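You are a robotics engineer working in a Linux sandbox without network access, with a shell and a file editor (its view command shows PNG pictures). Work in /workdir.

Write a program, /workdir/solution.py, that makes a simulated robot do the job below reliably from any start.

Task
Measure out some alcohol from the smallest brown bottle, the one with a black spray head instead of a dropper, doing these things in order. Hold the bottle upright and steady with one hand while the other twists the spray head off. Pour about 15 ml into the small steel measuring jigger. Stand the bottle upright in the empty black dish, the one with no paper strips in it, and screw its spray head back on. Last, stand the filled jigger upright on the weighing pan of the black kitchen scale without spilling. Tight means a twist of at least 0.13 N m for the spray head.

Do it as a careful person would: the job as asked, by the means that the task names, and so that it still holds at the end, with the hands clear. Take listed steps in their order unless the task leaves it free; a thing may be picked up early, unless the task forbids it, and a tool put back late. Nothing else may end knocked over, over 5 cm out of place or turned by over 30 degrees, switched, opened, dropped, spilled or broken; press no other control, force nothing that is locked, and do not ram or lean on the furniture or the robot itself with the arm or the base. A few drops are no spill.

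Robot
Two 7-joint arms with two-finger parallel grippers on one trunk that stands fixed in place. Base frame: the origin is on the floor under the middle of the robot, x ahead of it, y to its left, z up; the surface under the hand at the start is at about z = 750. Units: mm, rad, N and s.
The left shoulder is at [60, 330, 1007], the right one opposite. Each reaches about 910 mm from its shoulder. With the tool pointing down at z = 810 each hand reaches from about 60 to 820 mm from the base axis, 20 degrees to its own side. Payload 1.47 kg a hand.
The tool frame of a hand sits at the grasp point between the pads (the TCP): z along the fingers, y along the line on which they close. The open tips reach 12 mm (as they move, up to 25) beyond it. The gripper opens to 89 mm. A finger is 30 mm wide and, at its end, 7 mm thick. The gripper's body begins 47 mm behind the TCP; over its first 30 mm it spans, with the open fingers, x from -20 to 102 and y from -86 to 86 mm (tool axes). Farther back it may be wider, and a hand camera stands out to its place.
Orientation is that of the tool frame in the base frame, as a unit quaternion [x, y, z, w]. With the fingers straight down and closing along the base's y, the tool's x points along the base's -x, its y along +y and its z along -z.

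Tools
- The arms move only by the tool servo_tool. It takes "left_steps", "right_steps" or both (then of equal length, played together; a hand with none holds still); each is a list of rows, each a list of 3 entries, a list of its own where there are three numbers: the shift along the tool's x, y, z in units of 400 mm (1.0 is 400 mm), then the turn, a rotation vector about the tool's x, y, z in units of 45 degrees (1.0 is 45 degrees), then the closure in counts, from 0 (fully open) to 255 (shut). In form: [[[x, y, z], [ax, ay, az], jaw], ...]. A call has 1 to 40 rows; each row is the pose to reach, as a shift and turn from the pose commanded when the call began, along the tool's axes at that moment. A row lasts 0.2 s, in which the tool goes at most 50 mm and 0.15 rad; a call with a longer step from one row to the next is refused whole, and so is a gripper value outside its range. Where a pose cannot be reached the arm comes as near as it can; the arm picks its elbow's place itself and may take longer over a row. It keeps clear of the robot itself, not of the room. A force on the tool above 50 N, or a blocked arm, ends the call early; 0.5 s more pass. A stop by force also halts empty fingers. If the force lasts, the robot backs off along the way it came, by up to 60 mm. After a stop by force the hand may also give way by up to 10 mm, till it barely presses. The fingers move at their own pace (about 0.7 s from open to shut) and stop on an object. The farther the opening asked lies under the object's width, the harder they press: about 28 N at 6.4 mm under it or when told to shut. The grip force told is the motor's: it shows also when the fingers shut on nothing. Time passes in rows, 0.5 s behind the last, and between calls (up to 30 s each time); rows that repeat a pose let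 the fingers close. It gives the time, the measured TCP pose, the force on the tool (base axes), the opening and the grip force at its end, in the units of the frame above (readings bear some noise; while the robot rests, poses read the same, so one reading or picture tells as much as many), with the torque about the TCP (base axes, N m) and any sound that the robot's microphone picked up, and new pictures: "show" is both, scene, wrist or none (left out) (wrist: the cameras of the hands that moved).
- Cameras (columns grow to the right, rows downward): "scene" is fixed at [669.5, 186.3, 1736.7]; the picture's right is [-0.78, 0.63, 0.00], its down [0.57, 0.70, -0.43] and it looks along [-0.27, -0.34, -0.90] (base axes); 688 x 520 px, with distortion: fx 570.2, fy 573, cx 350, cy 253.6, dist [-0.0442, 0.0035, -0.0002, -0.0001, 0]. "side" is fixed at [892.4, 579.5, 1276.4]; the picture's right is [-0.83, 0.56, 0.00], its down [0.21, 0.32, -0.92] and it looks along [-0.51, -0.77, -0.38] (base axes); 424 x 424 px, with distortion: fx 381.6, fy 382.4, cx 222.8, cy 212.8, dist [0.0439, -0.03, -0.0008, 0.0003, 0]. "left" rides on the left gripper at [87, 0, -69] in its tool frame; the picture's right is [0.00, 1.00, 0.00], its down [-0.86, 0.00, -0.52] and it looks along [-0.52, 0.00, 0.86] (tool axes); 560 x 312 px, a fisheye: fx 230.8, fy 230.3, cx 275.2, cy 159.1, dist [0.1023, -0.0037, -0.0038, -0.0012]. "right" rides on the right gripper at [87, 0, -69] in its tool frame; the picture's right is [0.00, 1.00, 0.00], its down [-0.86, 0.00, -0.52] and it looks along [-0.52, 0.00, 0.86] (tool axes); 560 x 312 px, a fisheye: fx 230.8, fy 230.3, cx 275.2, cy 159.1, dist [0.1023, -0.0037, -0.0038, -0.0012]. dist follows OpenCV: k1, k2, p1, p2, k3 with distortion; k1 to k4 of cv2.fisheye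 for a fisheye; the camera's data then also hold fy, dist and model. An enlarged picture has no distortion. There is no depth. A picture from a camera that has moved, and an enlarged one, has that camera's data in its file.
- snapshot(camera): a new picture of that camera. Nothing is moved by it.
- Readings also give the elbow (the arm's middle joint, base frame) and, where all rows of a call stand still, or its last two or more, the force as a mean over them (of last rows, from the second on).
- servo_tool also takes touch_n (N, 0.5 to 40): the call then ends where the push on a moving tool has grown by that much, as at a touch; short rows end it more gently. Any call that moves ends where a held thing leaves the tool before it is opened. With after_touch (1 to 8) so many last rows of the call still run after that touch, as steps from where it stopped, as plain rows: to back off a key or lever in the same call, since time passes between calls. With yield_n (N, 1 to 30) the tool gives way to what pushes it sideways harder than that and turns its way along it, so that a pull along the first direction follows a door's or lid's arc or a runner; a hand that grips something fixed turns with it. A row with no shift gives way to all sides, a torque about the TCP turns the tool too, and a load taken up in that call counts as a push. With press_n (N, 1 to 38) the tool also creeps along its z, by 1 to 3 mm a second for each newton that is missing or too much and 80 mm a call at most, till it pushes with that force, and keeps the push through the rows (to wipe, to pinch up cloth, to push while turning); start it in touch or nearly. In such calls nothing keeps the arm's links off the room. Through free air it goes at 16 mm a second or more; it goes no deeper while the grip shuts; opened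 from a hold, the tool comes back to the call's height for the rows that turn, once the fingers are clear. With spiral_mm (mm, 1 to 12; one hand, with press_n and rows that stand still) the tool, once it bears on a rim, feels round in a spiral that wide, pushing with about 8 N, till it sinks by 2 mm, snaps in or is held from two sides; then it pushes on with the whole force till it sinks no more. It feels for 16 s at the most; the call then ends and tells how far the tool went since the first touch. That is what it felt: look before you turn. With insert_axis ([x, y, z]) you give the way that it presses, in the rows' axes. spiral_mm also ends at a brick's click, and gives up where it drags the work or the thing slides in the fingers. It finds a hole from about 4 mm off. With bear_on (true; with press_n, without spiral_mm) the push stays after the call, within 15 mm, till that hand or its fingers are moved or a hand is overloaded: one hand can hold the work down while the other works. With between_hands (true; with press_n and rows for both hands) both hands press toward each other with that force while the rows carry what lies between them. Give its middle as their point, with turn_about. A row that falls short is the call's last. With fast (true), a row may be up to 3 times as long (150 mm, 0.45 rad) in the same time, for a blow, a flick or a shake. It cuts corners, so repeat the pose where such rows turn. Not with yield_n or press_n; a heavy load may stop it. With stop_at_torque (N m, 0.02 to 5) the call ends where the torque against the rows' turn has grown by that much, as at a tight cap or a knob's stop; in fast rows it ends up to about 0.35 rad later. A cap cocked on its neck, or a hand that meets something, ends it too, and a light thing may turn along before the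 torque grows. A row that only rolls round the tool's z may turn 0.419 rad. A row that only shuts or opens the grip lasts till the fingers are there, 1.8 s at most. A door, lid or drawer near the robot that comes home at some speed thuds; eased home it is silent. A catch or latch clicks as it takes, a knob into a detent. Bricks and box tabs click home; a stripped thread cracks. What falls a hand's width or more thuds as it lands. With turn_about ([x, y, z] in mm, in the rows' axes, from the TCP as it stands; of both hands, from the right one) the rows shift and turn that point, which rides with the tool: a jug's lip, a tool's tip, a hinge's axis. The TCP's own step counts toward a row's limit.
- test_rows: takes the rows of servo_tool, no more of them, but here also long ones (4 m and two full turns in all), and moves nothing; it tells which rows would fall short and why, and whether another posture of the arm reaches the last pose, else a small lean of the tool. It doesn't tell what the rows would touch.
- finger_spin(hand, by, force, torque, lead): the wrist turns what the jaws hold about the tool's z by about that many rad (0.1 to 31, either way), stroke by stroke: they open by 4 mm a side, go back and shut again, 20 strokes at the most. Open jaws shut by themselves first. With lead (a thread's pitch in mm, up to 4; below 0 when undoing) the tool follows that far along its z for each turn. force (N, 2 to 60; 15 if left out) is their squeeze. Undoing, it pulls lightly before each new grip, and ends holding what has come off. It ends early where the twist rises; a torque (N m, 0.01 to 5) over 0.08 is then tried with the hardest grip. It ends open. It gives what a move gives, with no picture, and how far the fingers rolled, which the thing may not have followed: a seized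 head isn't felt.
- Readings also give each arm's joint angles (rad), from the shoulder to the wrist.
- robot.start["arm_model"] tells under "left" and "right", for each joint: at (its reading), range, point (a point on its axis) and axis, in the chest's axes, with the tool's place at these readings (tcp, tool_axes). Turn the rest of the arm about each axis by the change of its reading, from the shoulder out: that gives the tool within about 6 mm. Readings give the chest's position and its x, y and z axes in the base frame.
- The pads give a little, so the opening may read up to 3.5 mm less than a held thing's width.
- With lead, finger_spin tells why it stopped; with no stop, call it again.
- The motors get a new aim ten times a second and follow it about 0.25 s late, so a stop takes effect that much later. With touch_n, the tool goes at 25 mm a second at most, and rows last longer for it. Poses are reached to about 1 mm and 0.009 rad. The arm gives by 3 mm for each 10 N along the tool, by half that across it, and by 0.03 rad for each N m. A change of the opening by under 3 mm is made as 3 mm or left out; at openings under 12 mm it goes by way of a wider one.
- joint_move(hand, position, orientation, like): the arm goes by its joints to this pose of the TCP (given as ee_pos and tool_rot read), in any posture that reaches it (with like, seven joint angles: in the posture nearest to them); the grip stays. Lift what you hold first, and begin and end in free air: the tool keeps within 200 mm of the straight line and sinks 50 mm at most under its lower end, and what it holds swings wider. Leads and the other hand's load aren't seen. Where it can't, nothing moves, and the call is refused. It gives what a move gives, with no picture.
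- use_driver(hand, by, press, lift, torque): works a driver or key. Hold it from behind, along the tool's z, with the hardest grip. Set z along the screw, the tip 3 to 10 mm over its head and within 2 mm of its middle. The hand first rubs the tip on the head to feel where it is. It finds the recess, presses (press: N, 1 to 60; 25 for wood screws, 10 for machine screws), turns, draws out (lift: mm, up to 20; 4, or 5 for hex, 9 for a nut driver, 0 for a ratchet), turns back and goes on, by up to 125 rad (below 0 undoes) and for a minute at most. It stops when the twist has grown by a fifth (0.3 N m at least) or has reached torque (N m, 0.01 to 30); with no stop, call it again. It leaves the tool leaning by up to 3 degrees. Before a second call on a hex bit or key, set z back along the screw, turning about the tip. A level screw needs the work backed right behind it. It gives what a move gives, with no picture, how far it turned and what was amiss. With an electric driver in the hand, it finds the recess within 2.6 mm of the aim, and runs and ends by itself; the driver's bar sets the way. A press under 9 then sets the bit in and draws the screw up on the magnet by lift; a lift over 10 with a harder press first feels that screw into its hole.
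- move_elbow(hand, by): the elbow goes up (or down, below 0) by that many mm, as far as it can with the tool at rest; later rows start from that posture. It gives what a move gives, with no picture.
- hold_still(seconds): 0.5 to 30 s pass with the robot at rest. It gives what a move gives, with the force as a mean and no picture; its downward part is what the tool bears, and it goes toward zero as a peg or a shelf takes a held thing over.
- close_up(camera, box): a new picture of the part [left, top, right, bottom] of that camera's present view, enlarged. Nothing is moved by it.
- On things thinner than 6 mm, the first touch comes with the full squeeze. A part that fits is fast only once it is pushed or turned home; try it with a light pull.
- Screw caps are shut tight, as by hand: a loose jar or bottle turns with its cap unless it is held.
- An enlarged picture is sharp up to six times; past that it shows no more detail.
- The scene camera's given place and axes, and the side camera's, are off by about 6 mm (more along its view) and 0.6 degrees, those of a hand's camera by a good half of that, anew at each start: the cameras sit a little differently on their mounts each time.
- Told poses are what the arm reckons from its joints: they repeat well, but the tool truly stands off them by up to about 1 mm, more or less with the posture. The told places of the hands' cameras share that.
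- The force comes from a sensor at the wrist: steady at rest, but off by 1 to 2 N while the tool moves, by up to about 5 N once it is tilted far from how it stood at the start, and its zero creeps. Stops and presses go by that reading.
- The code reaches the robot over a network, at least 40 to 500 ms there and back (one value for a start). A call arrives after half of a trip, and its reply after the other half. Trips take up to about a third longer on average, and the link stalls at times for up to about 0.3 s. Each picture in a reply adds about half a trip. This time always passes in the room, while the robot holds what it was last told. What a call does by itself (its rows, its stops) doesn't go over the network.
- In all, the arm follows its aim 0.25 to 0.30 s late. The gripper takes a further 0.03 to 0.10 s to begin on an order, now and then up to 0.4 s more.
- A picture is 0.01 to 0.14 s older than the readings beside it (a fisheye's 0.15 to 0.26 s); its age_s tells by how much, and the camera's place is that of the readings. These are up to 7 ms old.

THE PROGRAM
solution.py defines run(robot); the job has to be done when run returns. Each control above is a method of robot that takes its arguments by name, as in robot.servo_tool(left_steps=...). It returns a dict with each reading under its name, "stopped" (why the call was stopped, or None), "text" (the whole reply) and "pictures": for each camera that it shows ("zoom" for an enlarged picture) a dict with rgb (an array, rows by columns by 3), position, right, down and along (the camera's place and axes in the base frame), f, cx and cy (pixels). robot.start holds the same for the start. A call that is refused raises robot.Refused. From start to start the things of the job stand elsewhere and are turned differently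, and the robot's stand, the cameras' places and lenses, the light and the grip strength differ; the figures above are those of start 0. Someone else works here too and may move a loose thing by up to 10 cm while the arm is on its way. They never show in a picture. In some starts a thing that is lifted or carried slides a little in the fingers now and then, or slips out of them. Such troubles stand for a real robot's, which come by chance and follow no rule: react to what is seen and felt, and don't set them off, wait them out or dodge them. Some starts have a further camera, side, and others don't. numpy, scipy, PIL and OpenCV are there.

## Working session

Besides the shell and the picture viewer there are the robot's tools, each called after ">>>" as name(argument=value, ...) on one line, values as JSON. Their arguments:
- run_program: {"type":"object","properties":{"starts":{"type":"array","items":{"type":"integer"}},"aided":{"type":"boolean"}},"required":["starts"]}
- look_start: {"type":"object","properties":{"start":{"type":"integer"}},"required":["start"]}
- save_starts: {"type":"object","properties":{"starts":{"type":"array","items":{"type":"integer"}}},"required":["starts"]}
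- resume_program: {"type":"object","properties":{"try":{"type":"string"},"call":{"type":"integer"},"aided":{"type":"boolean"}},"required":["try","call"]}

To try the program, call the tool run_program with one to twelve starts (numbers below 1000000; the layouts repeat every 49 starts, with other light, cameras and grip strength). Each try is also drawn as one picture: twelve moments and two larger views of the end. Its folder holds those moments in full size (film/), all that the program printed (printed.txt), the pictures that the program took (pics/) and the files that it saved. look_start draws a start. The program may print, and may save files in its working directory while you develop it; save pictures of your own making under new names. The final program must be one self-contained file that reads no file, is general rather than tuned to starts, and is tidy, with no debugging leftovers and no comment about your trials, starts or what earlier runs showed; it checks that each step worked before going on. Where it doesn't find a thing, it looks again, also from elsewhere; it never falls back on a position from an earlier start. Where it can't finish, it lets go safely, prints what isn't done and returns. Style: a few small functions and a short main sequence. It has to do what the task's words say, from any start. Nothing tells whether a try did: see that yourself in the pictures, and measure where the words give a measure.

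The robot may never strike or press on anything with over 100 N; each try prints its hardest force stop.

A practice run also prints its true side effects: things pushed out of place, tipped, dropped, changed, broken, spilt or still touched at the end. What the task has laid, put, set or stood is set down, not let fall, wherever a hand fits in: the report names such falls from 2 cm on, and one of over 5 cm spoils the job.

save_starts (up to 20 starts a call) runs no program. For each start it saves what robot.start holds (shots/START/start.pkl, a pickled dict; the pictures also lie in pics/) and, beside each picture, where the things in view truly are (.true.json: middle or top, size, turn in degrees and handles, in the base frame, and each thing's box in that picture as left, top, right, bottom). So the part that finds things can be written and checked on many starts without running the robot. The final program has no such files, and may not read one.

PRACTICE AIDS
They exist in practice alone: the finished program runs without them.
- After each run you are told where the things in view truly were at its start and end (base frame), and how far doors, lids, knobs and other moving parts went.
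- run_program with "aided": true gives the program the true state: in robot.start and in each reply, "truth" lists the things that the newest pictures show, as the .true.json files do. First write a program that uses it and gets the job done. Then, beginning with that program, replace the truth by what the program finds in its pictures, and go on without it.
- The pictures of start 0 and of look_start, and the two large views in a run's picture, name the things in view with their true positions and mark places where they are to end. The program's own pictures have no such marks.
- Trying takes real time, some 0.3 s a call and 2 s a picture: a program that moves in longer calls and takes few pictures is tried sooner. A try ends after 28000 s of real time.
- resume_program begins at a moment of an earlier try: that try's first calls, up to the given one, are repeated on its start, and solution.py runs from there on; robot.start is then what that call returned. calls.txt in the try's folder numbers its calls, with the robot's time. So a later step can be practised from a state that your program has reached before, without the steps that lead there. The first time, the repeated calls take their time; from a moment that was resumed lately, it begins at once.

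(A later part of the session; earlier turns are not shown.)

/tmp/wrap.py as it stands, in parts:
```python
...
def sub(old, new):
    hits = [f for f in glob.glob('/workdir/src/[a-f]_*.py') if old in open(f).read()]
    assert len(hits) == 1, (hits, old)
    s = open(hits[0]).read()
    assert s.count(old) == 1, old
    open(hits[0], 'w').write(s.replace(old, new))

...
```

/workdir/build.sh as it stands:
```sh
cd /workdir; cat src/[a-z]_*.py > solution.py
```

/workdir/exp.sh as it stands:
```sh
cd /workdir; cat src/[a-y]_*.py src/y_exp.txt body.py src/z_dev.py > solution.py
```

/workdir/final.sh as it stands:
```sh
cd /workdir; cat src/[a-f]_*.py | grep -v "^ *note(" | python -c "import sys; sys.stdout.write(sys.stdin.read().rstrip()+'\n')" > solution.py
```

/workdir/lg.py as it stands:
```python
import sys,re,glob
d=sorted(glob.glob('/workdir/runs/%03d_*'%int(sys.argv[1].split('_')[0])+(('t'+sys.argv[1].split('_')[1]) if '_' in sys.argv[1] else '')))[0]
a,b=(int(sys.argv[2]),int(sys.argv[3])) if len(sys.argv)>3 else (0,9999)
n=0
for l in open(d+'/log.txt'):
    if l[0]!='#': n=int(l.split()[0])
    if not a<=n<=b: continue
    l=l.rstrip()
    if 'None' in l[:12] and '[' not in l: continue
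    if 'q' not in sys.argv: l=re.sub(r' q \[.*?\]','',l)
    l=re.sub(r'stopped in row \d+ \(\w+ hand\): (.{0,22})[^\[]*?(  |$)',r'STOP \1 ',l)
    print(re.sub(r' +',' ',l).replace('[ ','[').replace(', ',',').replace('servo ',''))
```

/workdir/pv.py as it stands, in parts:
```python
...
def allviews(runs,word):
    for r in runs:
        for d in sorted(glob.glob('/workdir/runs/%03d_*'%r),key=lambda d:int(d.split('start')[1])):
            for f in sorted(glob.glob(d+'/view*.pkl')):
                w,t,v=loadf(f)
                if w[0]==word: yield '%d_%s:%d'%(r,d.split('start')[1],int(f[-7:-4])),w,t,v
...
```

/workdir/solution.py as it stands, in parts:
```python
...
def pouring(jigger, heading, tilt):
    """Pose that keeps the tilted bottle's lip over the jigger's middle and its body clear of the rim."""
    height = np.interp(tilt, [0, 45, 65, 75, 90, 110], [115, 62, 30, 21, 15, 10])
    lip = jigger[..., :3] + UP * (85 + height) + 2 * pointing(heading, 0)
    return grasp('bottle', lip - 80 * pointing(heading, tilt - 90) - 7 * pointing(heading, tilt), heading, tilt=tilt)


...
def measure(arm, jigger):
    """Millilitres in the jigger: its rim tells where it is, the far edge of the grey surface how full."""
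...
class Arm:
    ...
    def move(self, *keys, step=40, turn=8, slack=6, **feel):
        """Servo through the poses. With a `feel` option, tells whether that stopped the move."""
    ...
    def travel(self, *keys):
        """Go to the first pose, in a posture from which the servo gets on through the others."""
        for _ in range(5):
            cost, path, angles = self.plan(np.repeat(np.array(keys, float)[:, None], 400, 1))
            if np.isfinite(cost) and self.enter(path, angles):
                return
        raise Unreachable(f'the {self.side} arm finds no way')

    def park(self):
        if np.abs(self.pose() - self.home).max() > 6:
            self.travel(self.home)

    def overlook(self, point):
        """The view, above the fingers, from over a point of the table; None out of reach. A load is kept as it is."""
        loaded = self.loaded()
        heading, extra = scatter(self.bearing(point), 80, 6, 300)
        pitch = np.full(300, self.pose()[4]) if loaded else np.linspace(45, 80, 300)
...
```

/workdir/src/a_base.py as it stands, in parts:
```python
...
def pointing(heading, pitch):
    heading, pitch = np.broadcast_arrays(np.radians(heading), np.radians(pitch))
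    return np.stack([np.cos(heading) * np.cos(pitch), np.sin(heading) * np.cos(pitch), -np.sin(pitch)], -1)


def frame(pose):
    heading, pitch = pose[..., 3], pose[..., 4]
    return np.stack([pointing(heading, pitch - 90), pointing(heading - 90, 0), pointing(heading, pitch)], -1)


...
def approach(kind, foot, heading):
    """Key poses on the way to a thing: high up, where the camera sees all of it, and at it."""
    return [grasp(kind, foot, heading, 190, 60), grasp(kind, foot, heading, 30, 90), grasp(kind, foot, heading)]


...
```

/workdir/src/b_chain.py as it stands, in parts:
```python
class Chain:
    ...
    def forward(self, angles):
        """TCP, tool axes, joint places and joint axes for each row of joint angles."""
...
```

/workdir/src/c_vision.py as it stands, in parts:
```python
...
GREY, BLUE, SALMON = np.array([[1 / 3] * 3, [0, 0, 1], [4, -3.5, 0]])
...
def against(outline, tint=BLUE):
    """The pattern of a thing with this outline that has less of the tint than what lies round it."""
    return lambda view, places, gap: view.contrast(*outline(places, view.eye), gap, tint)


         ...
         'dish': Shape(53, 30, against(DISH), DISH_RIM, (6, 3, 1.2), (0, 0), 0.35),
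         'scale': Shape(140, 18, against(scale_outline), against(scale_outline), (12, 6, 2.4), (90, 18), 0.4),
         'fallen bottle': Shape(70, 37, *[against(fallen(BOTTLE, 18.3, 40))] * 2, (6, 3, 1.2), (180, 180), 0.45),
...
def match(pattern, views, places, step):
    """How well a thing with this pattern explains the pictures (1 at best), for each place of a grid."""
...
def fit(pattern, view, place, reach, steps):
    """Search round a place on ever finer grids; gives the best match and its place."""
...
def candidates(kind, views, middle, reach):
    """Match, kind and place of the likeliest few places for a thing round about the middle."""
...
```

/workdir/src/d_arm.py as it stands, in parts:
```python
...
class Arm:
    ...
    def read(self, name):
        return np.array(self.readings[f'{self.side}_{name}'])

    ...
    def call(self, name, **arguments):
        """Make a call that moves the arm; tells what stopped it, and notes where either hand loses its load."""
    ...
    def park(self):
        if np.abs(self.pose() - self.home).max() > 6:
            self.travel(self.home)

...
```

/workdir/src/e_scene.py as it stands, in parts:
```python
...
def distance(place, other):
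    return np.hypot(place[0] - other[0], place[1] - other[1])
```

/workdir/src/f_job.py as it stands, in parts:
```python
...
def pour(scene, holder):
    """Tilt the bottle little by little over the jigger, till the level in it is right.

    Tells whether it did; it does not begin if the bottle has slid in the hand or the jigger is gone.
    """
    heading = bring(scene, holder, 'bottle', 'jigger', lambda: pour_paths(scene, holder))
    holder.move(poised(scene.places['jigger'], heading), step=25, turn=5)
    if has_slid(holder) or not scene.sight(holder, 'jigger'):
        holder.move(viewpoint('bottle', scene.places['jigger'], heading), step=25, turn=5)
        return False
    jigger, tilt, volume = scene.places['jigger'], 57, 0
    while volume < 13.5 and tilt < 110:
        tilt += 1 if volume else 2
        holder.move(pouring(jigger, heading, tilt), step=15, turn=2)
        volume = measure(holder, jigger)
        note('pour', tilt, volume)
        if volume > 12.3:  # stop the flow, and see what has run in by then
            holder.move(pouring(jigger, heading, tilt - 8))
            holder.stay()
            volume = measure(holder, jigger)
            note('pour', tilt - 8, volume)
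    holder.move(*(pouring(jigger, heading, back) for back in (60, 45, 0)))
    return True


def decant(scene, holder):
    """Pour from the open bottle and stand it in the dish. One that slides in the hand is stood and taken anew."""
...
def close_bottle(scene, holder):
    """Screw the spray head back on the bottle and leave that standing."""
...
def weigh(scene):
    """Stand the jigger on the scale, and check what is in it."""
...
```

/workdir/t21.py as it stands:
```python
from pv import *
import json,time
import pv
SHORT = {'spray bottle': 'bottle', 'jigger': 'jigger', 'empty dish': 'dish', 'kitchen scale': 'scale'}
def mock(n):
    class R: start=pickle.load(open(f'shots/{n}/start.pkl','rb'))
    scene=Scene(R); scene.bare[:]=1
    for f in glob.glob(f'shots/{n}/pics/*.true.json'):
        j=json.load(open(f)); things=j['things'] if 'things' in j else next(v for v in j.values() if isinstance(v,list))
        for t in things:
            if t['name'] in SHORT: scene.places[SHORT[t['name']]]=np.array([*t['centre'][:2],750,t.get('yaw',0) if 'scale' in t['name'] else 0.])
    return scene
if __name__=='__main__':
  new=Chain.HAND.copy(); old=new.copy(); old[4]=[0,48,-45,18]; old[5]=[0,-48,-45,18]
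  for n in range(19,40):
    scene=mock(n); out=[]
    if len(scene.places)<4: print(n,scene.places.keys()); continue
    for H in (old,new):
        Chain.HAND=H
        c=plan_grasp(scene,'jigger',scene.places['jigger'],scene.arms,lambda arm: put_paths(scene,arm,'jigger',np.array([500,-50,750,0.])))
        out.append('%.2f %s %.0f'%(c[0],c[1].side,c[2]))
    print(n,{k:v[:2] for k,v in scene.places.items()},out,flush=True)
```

```bash
cd /workdir && python lg.py 70_126 50 99 | sed 's/ Tz [-0-9.]*//' | grep -v "^#\| r " | cut -c1-170; cat > t42.py <<'EOF'
from t21 import *
import re,collections
s=mock(9)
for arm,q in ((1,[1,0.7,-2.2,2,1,1.8,-1.9]),(0,[-1.9,1.3,2.2,2,-0.9,1.7,-0.4]),(1,[0.4,-0.5,-0.8,2,0,1.2,-1.1]),(1,[-0.2,-0.3,-0.4,2,0.3,1.3,-1.4]),(0,[0.2,0.9,1.4,2,-2.3,1.5,1.9])):
    print(arm,s.arms[arm].chain.forward(np.array([q],float))[2][0,[3,5]].round())
E=[];F=[]
for d in glob.glob('runs/06[1234]_*')+glob.glob('runs/070_*'):
    L=open(d+'/log.txt').read().splitlines(); f=[]
    for i,l in enumerate(L):
        m=re.match(r'\d+ [\d.]+ ([lr]) (\w+) \[(.*?)\] F \[(.*?)\].* w ([\d.]+) q \[(.*?)\]',l)
        if m:
            p=np.array(m[3].split(),float); last=(float(m[4].split()[2]),float(m[5]))
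            if abs(abs(p[1])-520)<3 and abs(p[2]-1100)<3:
                a=s.arms[m[1]=='r']; e=a.chain.forward(np.array([m[6].split()],float))[2][0,3]; E.append((round(e[1]*a.chain.sign/50)*50,round(e[2]/50)*50))
        if l.startswith('# pour'): f.append(last)
    if f: f=np.array(f); F.append((round(f[:,0].max()-f[0,0],1),f[0,1],d[5:]))
print(sorted(collections.Counter(E).items()))
print(sorted(F)[-12:]); print(sorted(collections.Counter(x[1] for x in F).items()))
EOF
timeout 300 python t42.py
```

```text
51 96.5 l [495.6 -176. 998.1 13.9 14.9] F [0. -0.1 -0.5] w 88.8
52 98.1 l joint [491.8 -176.4 997.7 14.4 14.9] F [0. -0.6 -0.5] w 88.8
55 100.0 l [463.3 -183.2 844.8 14.3 14.8] F [-0.5 -0.3 -0.4] w 88.8
57 101.7 l [463.4 -183.1 845. 14.3 14.9] F [-0.4 -0.1 -0.4] w 62.0
58 103.7 l [546.6 -162.2 791.4 14.5 15.3] F [-0.3 -0.3 -0.7] w 62.0
59 105.3 l [546.7 -162.3 792.3 14.5 15.3] F [-0.5 0.2 -0.5] w 36.0 bottle[554,-160,750,0,-60] head[554,-160,760,0,-60]
92 174.5 l [546.4 -162.2 934.5 14.6 15.1] F [-0.2 -0.4 -1.6] w 36.0 bottle[554,-161,892,0,-60] head[453,-508,1020,25,-14]
94 178.3 l [316.7 -31.4 929. -5.6 44.9] F [-0.2 0. -0.8] w 36.0 bottle[323,-32,875,33,-83]
96 180.4 l [423.7 -42.3 905.6 -5.6 60.1] F [-0.1 -0.1 -0.8] w 36.0 bottle[428,-43,852,48,-85] head[453,-509,1020,25,-14]
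98 None l close bottle[427,-43,852,48,-85]
99 183.1 l [455. -44.4 867.9 -5.4 74.2] F [-0.2 0.1 -0.8] w 36.0 bottle[457,-45,816,65,-89] head[453,-508,1020,25,-14]
1 [[ 185. -214. 1251.]
 [ 310. -533. 1326.]]
0 [[  12.  603. 1115.]
 [ 314.  576. 1291.]]
1 [[ -25. -407. 1282.]
 [ 296. -539. 1333.]]
1 [[  16. -342. 1301.]
 [ 307. -538. 1326.]]
0 [[ 280.  233. 1182.]
 [ 193.  -95. 1092.]]
[((200, 1150), 1), ((200, 1250), 8), ((250, 1300), 50), ((300, 1300), 18), ((350, 1300), 27), ((400, 1250), 24), ((400, 1300), 39), ((450, 1250), 60), ((500, 1200), 29), ((500, 1250), 7), ((550, 1150), 9), ((550, 1200), 4), ((600, 1050), 5), ((600, 1100), 11), ((600, 1150), 4)]
[(np.float64(0.5), np.float64(36.8), '062_start76'), (np.float64(0.5), np.float64(36.8), '070_start124'), (np.float64(0.5), np.float64(37.2), '063_start70'), (np.float64(0.6), np.float64(36.5), '063_start100'), (np.float64(0.6), np.float64(36.6), '062_start74'), (np.float64(0.6), np.float64(36.9), '064_start116'), (np.float64(0.6), np.float64(37.2), '064_start110'), (np.float64(0.7), np.float64(36.4), '064_start108'), (np.float64(0.7), np.float64(36.7), '062_start54'), (np.float64(0.9), np.float64(36.1), '064_start112'), (np.float64(1.0), np.float64(36.0), '070_start119'), (np.float64(19.0), np.float64(36.0), '070_start126')]
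[(np.float64(35.9), 1), (np.float64(36.0), 7), (np.float64(36.1), 2), (np.float64(36.3), 3), (np.float64(36.4), 7), (np.float64(36.5), 3), (np.float64(36.6), 1), (np.float64(36.7), 4), (np.float64(36.8), 9), (np.float64(36.9), 1), (np.float64(37.1), 2), (np.float64(37.2), 8), (np.float64(37.3), 2)]
```

>>> save_starts(starts=[122,126])

```text
shots/122: start.pkl, pics/000_scene.true.json, pics/000_right.true.json, pics/000_left.true.json, pics/000_side.true.json
shots/126: start.pkl, pics/000_scene.true.json, pics/000_right.true.json, pics/000_left.true.json, pics/000_side.true.json
```

```bash
cd /workdir && cat > body.py <<'EOF'


def run(robot):
    scene = resumed(robot, None, '070_start122')
    left, right = scene.arms
    pose = approach('bottle', np.array([450, -266.7, 755, 0]), -22.1)[0]
    def attempt(like):
        try:
            left.call('joint_move', hand='left', position=pose[:3].tolist(), like=like, orientation=Rotation.from_matrix(frame(pose)).as_quat().tolist())
            print('went', left.read('joint angles')); left.park()
        except Unreachable as e:
            print(e)
    attempt([0.2, 0.7, 1.3, 2, -2.2, 1.4, 2.1])
    right.call('move_elbow', hand='right', by=200)
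    print('elbow', right.read('elbow'))
    attempt([0.2, 0.7, 1.3, 2, -2.2, 1.4, 2.1])
    right.call('joint_move', hand='right', position=right.home[:3].tolist(), like=[0.4, -0.5, -0.8, 2, 0, 1.2, -1.1], orientation=Rotation.from_matrix(frame(right.home)).as_quat().tolist())
    print('elbow', right.read('elbow'))
    attempt([0.2, 0.7, 1.3, 2, -2.2, 1.4, 2.1])
EOF
sh exp.sh; cat > t43.py <<'EOF'
import re,glob,numpy as np
F=[]
for d in glob.glob('runs/06[1234]_*')+glob.glob('runs/070_*')+glob.glob('runs/05[5-9]_*'):
    try: L=open(d+'/log.txt').read().splitlines()
    except: continue
    f=[]
    for l in L:
        m=re.match(r'\d+ [\d.]+ ([lr]) (\w+) \[(.*?)\] F \[(.*?)\]',l)
        if m: last=float(m[4].split()[2])
        if l.startswith('# slid'): f=[last]
        if l.startswith('# pour') and f: f.append(last)
    if len(f)>1: F.append((round(max(f[1:])-f[0],1),d[5:]))
print(len(F),sorted(F)[-8:])
EOF
python t43.py
```

```text
61 [(0.8, '062_start54'), (0.8, '064_start115'), (0.9, '062_start74'), (0.9, '063_start100'), (1.0, '064_start111'), (1.2, '070_start119'), (1.6, '064_start112'), (19.0, '070_start126')]
```

>>> resume_program(try="070_start122", call=200, aided=true)

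```text
start 122: the program ran to its end; ended at 455 s after 7 calls; force stops 0; side effects: none; picture: runs/072_start122/film.png
truly, at the start (base frame, mm): spray bottle middle [775.0, -144.0, 790.0], turned -50.0 degrees; jigger middle [773.0, 97.0, 793.0], turned -90.0 degrees; empty dish middle [448.0, -267.0, 765.0], turned 43.0 degrees; kitchen scale pan top [438.0, 130.0, 768.0], turned -90.0 degrees; kitchen scale tare button middle [334.0, 75.0, 769.0], slid to -0.0 (shut 0.0, open 2.0); kitchen scale middle [420.0, 130.0, 759.0], turned -90.0 degrees; record card middle [648.0, 114.0, 751.0], turned -88.0 degrees; spray button middle [775.0, -144.0, 854.0], slid to -0.0 (shut 0.0, open 4.0)
truly, at the end (base frame, mm): spray bottle middle [451.0, -268.0, 795.0], turned -76.0 degrees; jigger middle [502.0, -81.0, 793.0], turned -131.0 degrees; empty dish middle [448.0, -267.0, 765.0], turned 43.0 degrees; kitchen scale pan top [438.0, 130.0, 768.0], turned -90.0 degrees; spray button middle [444.0, -255.0, 868.0], slid to -0.0 (shut 0.0, open 4.0); spray head middle [452.0, -270.0, 818.0], turned 79.0 degrees; ink pad middle [610.0, 675.0, 758.0], turned -90.0 degrees; used glove middle [641.0, 398.0, 764.0]; metal sheet middle [679.0, -488.0, 751.0], turned -93.0 degrees; rubber stamp middle [545.0, 785.0, 789.0], turned -90.0 degrees; scent menu middle [670.0, 397.0, 751.0], turned -88.0 degrees; candle jar middle [739.0, -401.0, 798.0], turned -20.0 degrees
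truly, parts that move: kitchen scale tare button slides from 0 (shut) to 2 (open) mm: -0 at the start, -0 to -0 on the way, -0 at the end; spray button slides from 0 (shut) to 4 (open) mm: -0 at the start, -0 to -0 on the way, -0 at the end
the left arm cannot make a move: it found no way there; nothing moved
elbow [  64. -281. 1301.]
went [ 0.2  0.7  1.2  2.  -2.2  1.4  2.1]
elbow [ -25.1 -408.  1280.9]
went [ 0.2  0.7  1.2  2.  -2.2  1.4  2.1]
```

```bash
cd /workdir && cat > /tmp/e.py <<'EOF'
exec(open('/tmp/wrap.py').read().split('sub("""')[0])
sub("""    def park(self):
        if np.abs(self.pose() - self.home).max() > 6:
            self.travel(self.home)
""", """    def park(self):
        \"\"\"Get out of the other arm's way, with the elbow too.\"\"\"
        if np.abs(self.pose() - self.home).max() > 6:
            self.travel(self.home)
        if self.chain.sign * (self.chain.points[0] - self.read('elbow'))[1] > 80:
            with suppress(Failed):
                self.call('move_elbow', hand=self.side, by=200)
""")
sub("""    Tells whether it did; it does not begin if the bottle has slid in the hand or the jigger is gone.
""", """    Tells whether it did. It leaves off if the jigger is gone, or if the bottle is seen or felt to have slid in the hand.
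""")
sub("""    jigger, tilt, volume = scene.places['jigger'], 57, 0
    while volume < 13.5 and tilt < 110:
        tilt += 1 if volume else 2
        holder.move(pouring(jigger, heading, tilt), step=15, turn=2)
        volume = measure(holder, jigger)
""", """    jigger, tilt, volume, free = scene.places['jigger'], 57, 0, holder.read('ft_force')[2]
    while volume < 13.5 and tilt < 110:
        tilt += 1 if volume else 2
        holder.move(pouring(jigger, heading, tilt), step=15, turn=2)
        if holder.read('ft_force')[2] > free + 2.5:  # it bears on the rim
            break
        volume = measure(holder, jigger)
""")
sub("""    holder.move(*(pouring(jigger, heading, back) for back in (60, 45, 0)))
    return True
""", """    holder.move(*(pouring(jigger, heading, back) for back in (min(tilt, 60), 45, 0)))
    return volume >= 13.5 or tilt >= 110
""")
EOF
python /tmp/e.py; grep -n "def pour(" -A32 src/f_job.py; sh final.sh; awk 'length>120{print FILENAME": "FNR}' solution.py
```

```text
295:def pour(scene, holder):
296-    """Tilt the bottle little by little over the jigger, till the level in it is right.
297-
298-    Tells whether it did. It leaves off if the jigger is gone, or if the bottle is seen or felt to have slid in the hand.
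299-    """
300-    heading = bring(scene, holder, 'bottle', 'jigger', lambda: pour_paths(scene, holder))
301-    holder.move(poised(scene.places['jigger'], heading), step=25, turn=5)
302-    if has_slid(holder) or not scene.sight(holder, 'jigger'):
303-        holder.move(viewpoint('bottle', scene.places['jigger'], heading), step=25, turn=5)
304-        return False
305-    jigger, tilt, volume, free = scene.places['jigger'], 57, 0, holder.read('ft_force')[2]
306-    while volume < 13.5 and tilt < 110:
307-        tilt += 1 if volume else 2
308-        holder.move(pouring(jigger, heading, tilt), step=15, turn=2)
309-        if holder.read('ft_force')[2] > free + 2.5:  # it bears on the rim
310-            break
311-        volume = measure(holder, jigger)
312-        note('pour', tilt, volume)
313-        if volume > 12.3:  # stop the flow, and see what has run in by then
314-            holder.move(pouring(jigger, heading, tilt - 8))
315-            holder.stay()
316-            volume = measure(holder, jigger)
317-            note('pour', tilt - 8, volume)
318-    holder.move(*(pouring(jigger, heading, back) for back in (min(tilt, 60), 45, 0)))
319-    return volume >= 13.5 or tilt >= 110
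320-
321-
322-def decant(scene, holder):
323-    """Pour from the open bottle and stand it in the dish. One that slides in the hand is stood and taken anew."""
324-    poured = False
325-    for _ in range(4):
326-        spot = scene.places.pop('bottle')
327-        try:
solution.py: 977
```

```bash
cd /workdir && cat > /tmp/e.py <<'EOF'
exec(open('/tmp/wrap.py').read().split('sub("""')[0])
sub("Tells whether it did. It leaves off if the jigger is gone, or if the bottle is seen or felt to have slid in the hand.",
    "Tells whether it did. It leaves off if the jigger is gone or the bottle is seen or felt to have slid in the hand.")
sub("for back in (min(tilt, 60), 45, 0)", "for back in (60, 45, 0)")
EOF
python /tmp/e.py; cat > body.py <<'EOF'


def run(robot):
    if robot.start['t'] < 300:
        scene = resumed(robot, None, '070_start126')
        scene.places['jigger'] = np.array([492, -49, 750, 0.])
        holder = scene.arms[0]
        decant(scene, holder)
        close_bottle(scene, holder)
    else:
        scene = resumed(robot, None, '070_start122')
        holder, twister = scene.arms
        place = np.array([450, -266.7, 755, 0])
        scene.places.pop('fallen head'); scene.places['bottle'] = place
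        poses = approach('bottle', place, -22.1)
        twister.park()
        holder.travel(*poses)
        holder.move(poses[1])
        close_bottle(scene, holder)
    weigh(scene)
EOF
sh exp.sh
```

```text
(no output)
```

>>> resume_program(try="070_start122", call=200, aided=true)

```text
start 122: the program ran to its end; ended at 597 s after 89 calls; force stops 0; side effects: jigger is still touched; picture: runs/073_start122/film.png
truly, at the start (base frame, mm): spray bottle middle [775.0, -144.0, 790.0], turned -50.0 degrees; jigger middle [773.0, 97.0, 793.0], turned -90.0 degrees; empty dish middle [448.0, -267.0, 765.0], turned 43.0 degrees; kitchen scale pan top [438.0, 130.0, 768.0], turned -90.0 degrees; kitchen scale tare button middle [334.0, 75.0, 769.0], slid to -0.0 (shut 0.0, open 2.0); kitchen scale middle [420.0, 130.0, 759.0], turned -90.0 degrees; record card middle [648.0, 114.0, 751.0], turned -88.0 degrees; spray button middle [775.0, -144.0, 854.0], slid to -0.0 (shut 0.0, open 4.0)
truly, at the end (base frame, mm): spray bottle middle [451.0, -267.0, 795.0], turned -76.0 degrees; jigger middle [217.0, 53.0, 982.0], turned -93.0 degrees; empty dish middle [448.0, -267.0, 765.0], turned 43.0 degrees; kitchen scale pan top [438.0, 130.0, 768.0], turned -90.0 degrees; kitchen scale tare button middle [334.0, 75.0, 769.0], slid to -0.0 (shut 0.0, open 2.0); kitchen scale middle [420.0, 130.0, 759.0], turned -90.0 degrees; spray button middle [451.0, -267.0, 859.0], slid to -0.0 (shut 0.0, open 4.0); spray head middle [451.0, -267.0, 806.0], turned 24.0 degrees; metal sheet middle [679.0, -488.0, 751.0], turned -93.0 degrees; candle jar middle [739.0, -401.0, 798.0], turned -20.0 degrees
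truly, parts that move: kitchen scale tare button slides from 0 (shut) to 2 (open) mm: -0 at the start, -0 to -0 on the way, -0 at the end; spray button slides from 0 (shut) to 4 (open) mm: -0 at the start, -0 to -0 on the way, -0 at the end
FAILED cannot keep the scale in sight
```

>>> resume_program(try="070_start126", call=94, aided=true)

```text
start 126: the program ran to its end; ended at 530 s after 226 calls; force stops 0; side effects: none; picture: runs/074_start126/film.png
truly, at the start (base frame, mm): spray bottle middle [725.0, -94.0, 790.0], turned -50.0 degrees; jigger middle [753.0, -7.0, 793.0], turned -95.0 degrees; empty dish middle [370.0, -304.0, 765.0], turned -141.0 degrees; kitchen scale pan top [388.0, 180.0, 768.0], turned -90.0 degrees; kitchen scale middle [370.0, 180.0, 759.0], turned -90.0 degrees; kitchen scale tare button middle [284.0, 125.0, 769.0], slid to -0.0 (shut 0.0, open 2.0); record card middle [598.0, 164.0, 751.0], turned -88.0 degrees; paper straw middle [611.0, 329.0, 756.0], turned 177.0 degrees; instruction card middle [635.0, 313.0, 752.0], turned -90.0 degrees; scent menu middle [640.0, 320.0, 751.0], turned -91.0 degrees; paper straw middle [695.0, 66.0, 754.0], turned -92.0 degrees; candle jar middle [689.0, -351.0, 798.0], turned -20.0 degrees; spray button middle [725.0, -94.0, 854.0], slid to -0.0 (shut 0.0, open 4.0); metal sheet middle [633.0, 374.0, 750.0], turned -89.0 degrees; metal sheet middle [629.0, -438.0, 751.0], turned -93.0 degrees; spray head middle [725.0, -94.0, 801.0], turned -50.0 degrees
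truly, at the end (base frame, mm): spray bottle middle [372.0, -305.0, 795.0], turned -102.0 degrees; jigger middle [380.0, 176.0, 811.0], turned -17.0 degrees; empty dish middle [370.0, -304.0, 765.0], turned -141.0 degrees; kitchen scale pan top [388.0, 180.0, 768.0], turned -90.0 degrees; kitchen scale tare button middle [284.0, 125.0, 769.0], slid to -0.0 (shut 0.0, open 2.0); kitchen scale middle [370.0, 180.0, 759.0], turned -90.0 degrees; spray button middle [372.0, -305.0, 859.0], slid to -0.0 (shut 0.0, open 4.0); spray head middle [372.0, -305.0, 806.0], turned -151.0 degrees; record card middle [598.0, 164.0, 751.0], turned -88.0 degrees; metal sheet middle [629.0, -438.0, 751.0], turned -93.0 degrees; paper straw middle [611.0, 329.0, 756.0], turned 177.0 degrees; candle jar middle [689.0, -351.0, 798.0], turned -20.0 degrees; instruction card middle [635.0, 313.0, 752.0], turned -90.0 degrees; scent menu middle [640.0, 320.0, 751.0], turned -91.0 degrees; paper straw middle [695.0, 66.0, 754.0], turned -92.0 degrees
truly, parts that move: kitchen scale tare button slides from 0 (shut) to 2 (open) mm: -0 at the start, -0 to -0 on the way, -0 at the end; spray button slides from 0 (shut) to 4 (open) mm: -0 at the start, -0 to -0 on the way, -0 at the end
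FAILED the jigger holds about 18 ml
```

```bash
cd /workdir && python lg.py 73_122 60 100 | grep "^#\|jigger" | cut -c1-200; echo; python lg.py 74_126 | grep "^# \(pour\|slid\|fine\|final\|level 0.[0-6]\)\|STOP" | cut -c1-150 | awk '{printf "%s%s", $0, (/^# pour/ ? ";" : "\n")}' | sed 's/# pour //g'
```

```text
60 568.0 l [265.9 34.4 945.6 29.7 29.8] F [0.3 0.3 -1.2] Tz -0.04 w 30.7 jigger[270,37,905,0,-99]
61 None l close jigger[270,36,905,1,-99]
# fine scale 0.34 [439.2 129.6 750. 2.4] | true [420,130,750,0,-90] v5
63 571.2 l [188.5 -44.6 979.9 23.9 29.7] F [0.4 0.6 -1.7] Tz -0.05 w 30.7 jigger[193,-43,939,0,-105]
66 574.3 l [211.1 55.8 979.5 34.9 29.7] F [0.2 0.5 -1.5] Tz -0.07 w 30.7 jigger[215,58,939,0,-94]
# rough scale (0.54 [420. 129.6 0. ]) (0.50 [336. 117.6 12. ]) (0.37 [252. 9.6 0. ]) | true [420,130,750,0,-90] v6
# fine scale 0.49 [418.8 129.6 750. 0. ] | true [420,130,750,0,-90] v7
# bring jigger 0.43 [264.4 34.4 946.5 29.3 30. ] 34.85 | true [215,58,939,0,-94]
70 578.4 l [264.3 33.7 947. 29.4 30. ] F [0.1 0. -1.6] Tz 0.0 w 30.7 jigger[269,36,906,1,-99]
# fine scale 0.34 [436.8 128.4 750. 0. ] | true [420,130,750,0,-90] v8
73 581.5 l [182.7 -29.5 980.2 20.7 30.2] F [0.4 0.3 -1.5] Tz -0.03 w 30.7 jigger[187,-28,939,1,-108]
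76 584.5 l [214.7 52.7 980.2 35.6 30.1] F [0.2 0.2 -1.3] Tz -0.01 w 30.7 jigger[219,56,939,1,-93]
77 None l snaps jigger[219,55,939,1,-93]
# rough scale (0.52 [418.8 129.6 0. ]) (0.51 [334.8 117.6 12. ]) (0.36 [262.8 33.6 -72. ]) | true [420,130,750,0,-90] v9
78 None l close jigger[219,56,939,1,-93]
# fine scale 0.43 [416.4 129.6 750. 2.4] | true [420,130,750,0,-90] v10
# bring jigger 0.44 [263.3 32.7 946.5 30.1 30. ] 35.57 | true [219,56,939,1,-93]
80 588.6 l [264.1 32.9 946. 30.2 30. ] F [0.3 0. -1.4] Tz 0.0 w 30.7 jigger[268,35,905,1,-98]
# fine scale 0.34 [451.2 129.6 750. 0. ] | true [420,130,750,0,-90] v11
83 591.9 l [179.9 -31.9 980.4 21.2 29.9] F [0.4 0.5 -1.3] Tz -0.05 w 30.7 jigger[184,-30,940,1,-107]
84 None l snaps jigger[184,-30,939,1,-107]
86 594.8 l [213.5 50.9 980. 36.2 30.1] F [0.2 0.5 -1.3] Tz -0.04 w 30.7 jigger[217,54,939,1,-92]
87 None l snaps jigger[217,53,939,1,-93]
# rough scale (0.52 [332.4 117.6 12. ]) (0.50 [416.4 129.6 0. ]) (0.34 [260.4 33.6 -72. ]) | true [420,130,750,0,-90] v12
# fine scale 0.28 [354. 127.2 750. 2.4] | true [420,130,750,0,-90] v13
# fine scale 0.42 [420. 129.6 750. 0. ] | true [420,130,750,0,-90] v14
# FAILED cannot keep the scale in sight

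# fine jigger 0.71 [492.4 -48.3 750. 0. ] | true [491,-49,750,0,-74] v1
# slid 0.80 [0. 0.3 3.6] v2
# fine jigger 0.57 [493.5 -48.3 750. 0. ] | true [491,-49,750,0,-74] v3
59 0.00;61 0.00;63 0.00;65 0.00;67 0.00;69 0.00;71 0.00;28 215.0 l [547.9 -161.9 797.4 12.9 14.7] F [-0.3 -0.6 -0.3] Tz 0.03 w 36.0 STOP the force on the tool bottle[558,-160,749,8,-62]
# fine bottle 0.43 [547.2 -164. 750. 0. ] | true [548,-164,750,0,-60] v11
# fine bottle 0.38 [548.4 -164.8 750. 0. ] | true [548,-164,750,0,-60] v12
# fine bottle 0.45 [546.8 -163.6 750. 0. ] | true [548,-164,750,0,-60] v13
# fine jigger 0.77 [493.5 -48. 750. 0. ] | true [492,-48,750,0,-74] v14
# slid 0.88 [0. 0.3 -1.3] v15
# fine jigger 0.59 [492.5 -48.7 750. 0. ] | true [492,-48,750,0,-74] v16
59 2.41;60 2.16;61 2.41;62 2.16;63 2.16;64 2.41;65 2.41;66 2.16;67 2.41;68 2.41;69 2.41;70 2.66;71 2.41;72 2.41;73 2.41;74 2.41;75 2.41;76 2.41;77 2.66;87 267.8 l [455.4 -44.9 861.1 -5.6 93. ] F [-0.1 0.1 -1. ] Tz 0.0 w 36.0 STOP the held thing left th bottle[453,-45,821,78,-92] head[493,-535,746,92,-
78 2.66;79 3.18;80 5.09;81 4.81;82 5.66;83 7.14;84 8.06;85 10.99;86 13.08;# level 0.69 [496.4 -48.4 752.2] 60.50 0.80 v45
78 17.22;# fine dish 0.85 [373.8 -306. 750. 0. ] | true [370,-304,750,0,-141] v46
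115 299.0 l [366.8 -303.1 803.3 -26.5 15. ] F [-1.1 0.1 1. ] Tz 0.01 w 36.0 STOP the force on the tool bottle[378,-309,754,9,-102]
116 300.2 l [366.9 -303.1 803.3 -26.4 15. ] F [-1.1 0.1 1. ] Tz 0.02 w 36.0 STOP the force on the tool 
# fine bottle 0.36 [372.6 -306. 755. 0. ] | true [372,-306,755,0,-102] v48
# fine fallen head 0.49 [465.2 -541.2 750. -182.4] | true [493,-541,745,95,-92] v50
# fine fallen head 0.59 [465.2 -541.2 750. -178.4] | true [493,-541,745,95,-92] v51
# fine fallen head 0.53 [466.4 -541.2 750. -178.4] | true [493,-541,745,95,-92] v52
157 397.0 r [372.1 -319.8 845.9 87.4 8.5] F [0.6 -0.4 1.1] Tz 0.12 w 21.6 STOP the force on the tool head[373,-307,776,4,-148]
196 480.3 r [372.7 -305.4 849.1 -3.9 89.8] F [0.2 0.3 0.5] Tz -0.01 w 22.0 STOP the torque grew by the bottle[372,-305,755,0,-102] head[372,-305,765,0
# fine bottle 0.70 [373.1 -304.9 755. 0. ] | true [372,-305,755,0,-102] v53
# fine jigger 0.51 [496.7 -48. 750. 0. ] | true [496,-49,750,0,-74] v54
# fine jigger 0.59 [496. -48. 750. 0.] | true [496,-49,750,0,-74] v55
# fine scale 0.43 [368.4 180. 750. 1.2] | true [370,180,750,0,-90] v56
220 522.9 l [381. 176.6 807.1 49.8 30. ] F [0.1 -1. -0.9] Tz 0.1 w 30.0 STOP the force on the tool jigger[383,179,768,4,-22]
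# fine jigger 0.59 [380.3 176.8 768. 1.2] | true [380,176,768,0,-17] v57
# level 0.58 [381.7 176.5 767.5] 62.00 0.70 v58
# final 18.43
```

```bash
cd /workdir && python pv.py 73_122 5 7 11 14 && python - <<'EOF'
import cv2,numpy as np
a=cv2.imread('/workdir/v/a.png'); d=cv2.imread('/workdir/runs/074_start126/display.png')
d=cv2.resize(d,(a.shape[0],a.shape[0])); cv2.imwrite('/workdir/v/a.png',np.hstack([a,d]))
EOF
```

```text
[ WARN:0@0.028] global loadsave.cpp:275 findDecoder imread_('/workdir/runs/074_start126/display.png'): can't open/read file: check file path/integrity
Traceback (most recent call last):
  File "<stdin>", line 3, in <module>
cv2.error: OpenCV(4.12.0) /io/opencv/modules/imgproc/src/resize.cpp:4208: error: (-215:Assertion failed) !ssize.empty() in function 'resize'
```

View /workdir/v/a.png

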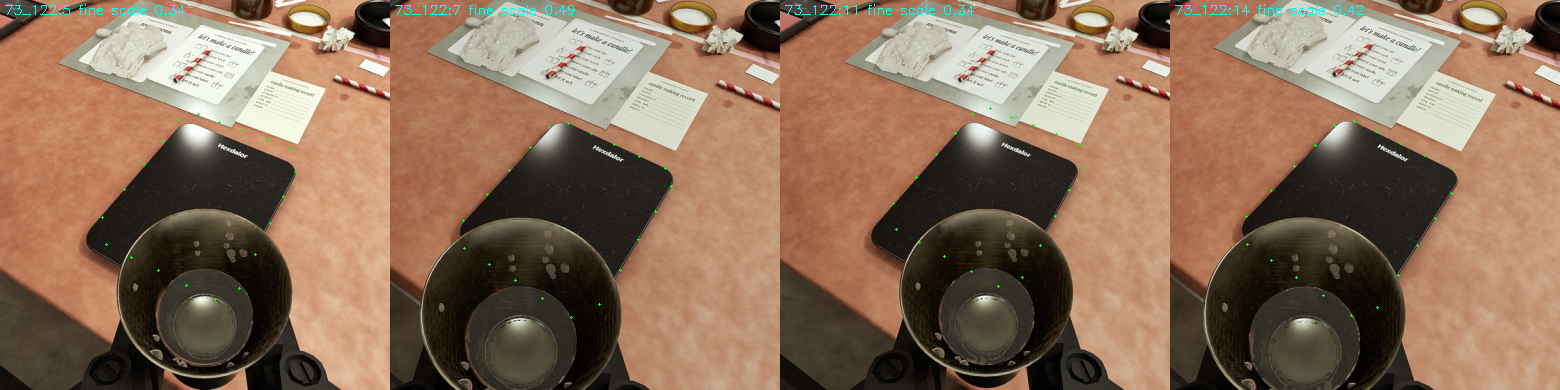

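```bash
cd /workdir && cat > t44.py <<'EOF'
from pv import *
T={'blue':BLUE,'salmon':SALMON,'mix':(SALMON+BLUE)/2}
R={k:[] for k in T}; rng=np.random.default_rng(0)
for n,w,t,v in allviews([62,63,64,70,73],'fine'):
    if w[1]!='scale' or 'scale' not in t: continue
    true=np.array([*t['scale'][:2],750,0.])
    early=int(n.split(':')[1])<8 and not n.startswith('73')
    for k,tint in T.items():
        pat=against(scale_outline,tint)
        s,p=fit(pat,v[0],true+[*rng.uniform(-4,4,2),0,0],[30,30,0,18],(6,2.4))
        # what a scale moved by 50..100 mm would score at the old place
        d=rng.uniform(60,100)*pointing(rng.choice([0,90,180,270,45]),0)
        s2,p2=fit(pat,v[0],true+[*d,0],[12,12,0,6],(6,2.4))
        R[k].append((early,s,distance(p,true),abs(p[3]),s2))
for k in T:
    a=np.array(R[k])
    for e in (1,0):
        b=a[a[:,0]==e]; print(k,e,len(b),'score',np.percentile(b[:,1],[0,5,50]),'err',np.percentile(b[:,2],[50,95,100]),'yaw',b[:,3].max(),'moved',np.percentile(b[:,4],[50,95,100]))
EOF
timeout 550 python t44.py
```

```text
blue 1 48 score [0.47 0.48 0.53] err [2.31 5.29 7.07] yaw 2.4 moved [0.22 0.32 0.37]
blue 0 51 score [0.32 0.35 0.55] err [ 2.63 11.75 31.25] yaw 2.4000000000000004 moved [0.21 0.38 0.4 ]
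salmon 1 48 score [0.77 0.79 0.88] err [1.62 3.61 4.2 ] yaw 0.0 moved [0.27 0.36 0.42]
salmon 0 51 score [0.54 0.55 0.65] err [2.62 5.11 7.62] yaw 0.0 moved [0.22 0.37 0.4 ]
mix 1 48 score [0.67 0.69 0.77] err [1.82 3.51 4.49] yaw 0.0 moved [0.25 0.38 0.44]
mix 0 51 score [0.45 0.48 0.63] err [2.28 4.89 5.69] yaw 2.4 moved [0.26 0.34 0.35]
```

```bash
cd /workdir && cat > /tmp/e.py <<'EOF'
exec(open('/tmp/wrap.py').read().split('sub("""')[0])
sub("against(scale_outline), against(scale_outline), (12, 6, 2.4), (90, 18), 0.4),", "*[against(scale_outline, SALMON)] * 2, (12, 6, 2.4), (90, 18), 0.52),")
EOF
python /tmp/e.py; cat > t45.py <<'EOF'
from pv import *
A=[]
for n,w,t,v in allviews([55,62,63,64,70,73],'rough'):
    if w[1]!='scale' or 'scale' not in t: continue
    true=np.array([*t['scale'][:2],750,0.])
    c=candidates('scale',v,(600,0),(400,550)) if not n.startswith('73') else candidates('scale',v,true,(170,170))
    good=[s*.52 for s,_,p in c if distance(p,true)<20]; bad=[s*.52 for s,_,p in c if distance(p,true)>=20]
    A.append((max(good,default=0),max(bad,default=0)))
    if A[-1][0]<A[-1][1]+0.15: print(n,A[-1])
A=np.array(A); print(len(A),np.percentile(A,[0,5,50,95,100],axis=0).T)
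EOF
timeout 550 python t45.py
```

```text
63 [[0.75 0.91 0.96 0.98 0.98]
 [0.   0.52 0.58 0.68 0.71]]
```

```bash
cd /workdir && python lg.py 74_126 84 110 | grep -v "^# level" | sed 's/ F \[[^]]*\] Tz [-0-9.]*//' | cut -c1-140; python - <<'EOF'
import cv2,glob
print(glob.glob('/workdir/runs/074_start126/film/*')[-3:])
EOF
```

```text
# pour 76 2.41
85 266.5 l [454.3 -45.3 861.4 -5.2 91.9] w 36.0 bottle[452,-45,820,77,-92]
# pour 77 2.66
87 267.8 l [455.4 -44.9 861.1 -5.6 93. ] w 36.0 STOP the held thing left th bottle[453,-45,821,78,-92] head[493,-535,746,92,-91]
88 268.9 l [454.3 -45.5 861.4 -5.6 93. ] w 36.0 bottle[452,-45,821,78,-92] head[493,-541,745,95,-92]
# pour 78 2.66
90 270.2 l [454.9 -44.8 861.2 -5.3 93.9] w 36.0 bottle[453,-45,821,79,-92]
# pour 79 3.18
92 271.5 l [455.1 -45. 862.3 -5.3 95.3] w 36.0 bottle[453,-45,823,81,-93]
93 None l close bottle[452,-45,823,81,-93]
# pour 80 5.09
94 272.8 l [454.6 -45.2 862.1 -5.3 96. ] w 36.0 bottle[452,-45,824,81,-93]
# pour 81 4.81
96 274.1 l [454.3 -45.1 863.1 -5.6 97. ] w 36.0 bottle[452,-45,825,82,-94]
# pour 82 5.66
98 275.4 l [455.9 -45.2 862.8 -5.6 97.7] w 36.0 bottle[453,-45,825,83,-94]
# pour 83 7.14
100 276.7 l [455.1 -45. 863.3 -5.6 99.1] w 36.0 bottle[452,-45,827,85,-94]
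# pour 84 8.06
102 278.0 l [456. -45.6 862.4 -5. 100.1] w 36.0 bottle[453,-46,827,86,-94]
# pour 85 10.99
104 279.3 l [455.8 -44.8 864.3 -5.5 101.2] w 36.0 bottle[452,-45,827,91,-96]
105 None l close jigger[492,-49,750,0,-74]
# pour 86 13.08
106 280.8 l [453.8 -44.7 860.7 -5.6 92.9] w 36.0 bottle[452,-45,819,83,-94] jigger[496,-49,750,0,-74]
107 281.9 l [453.9 -44.9 860.6 -5.6 93. ] w 36.0
# pour 78 17.22
109 285.1 l [479.9 -47.6 912.2 -5.4 15. ] w 36.0 bottle[493,-49,866,5,-80]
# bring bottle 0.96 [214.6 -226.9 935.3 -26.3 45. ] -5.41 | true [493,-49,866,5,-80]
['/workdir/runs/074_start126/film/06_170s.png', '/workdir/runs/074_start126/film/08_268s.png', '/workdir/runs/074_start126/film/09_360s.png']
```

```bash
cd /workdir; sh final.sh && awk 'length>120{print FILENAME": "FNR}' solution.py; sh build.sh && python -c "import solution"
```

```text
(no output)
```

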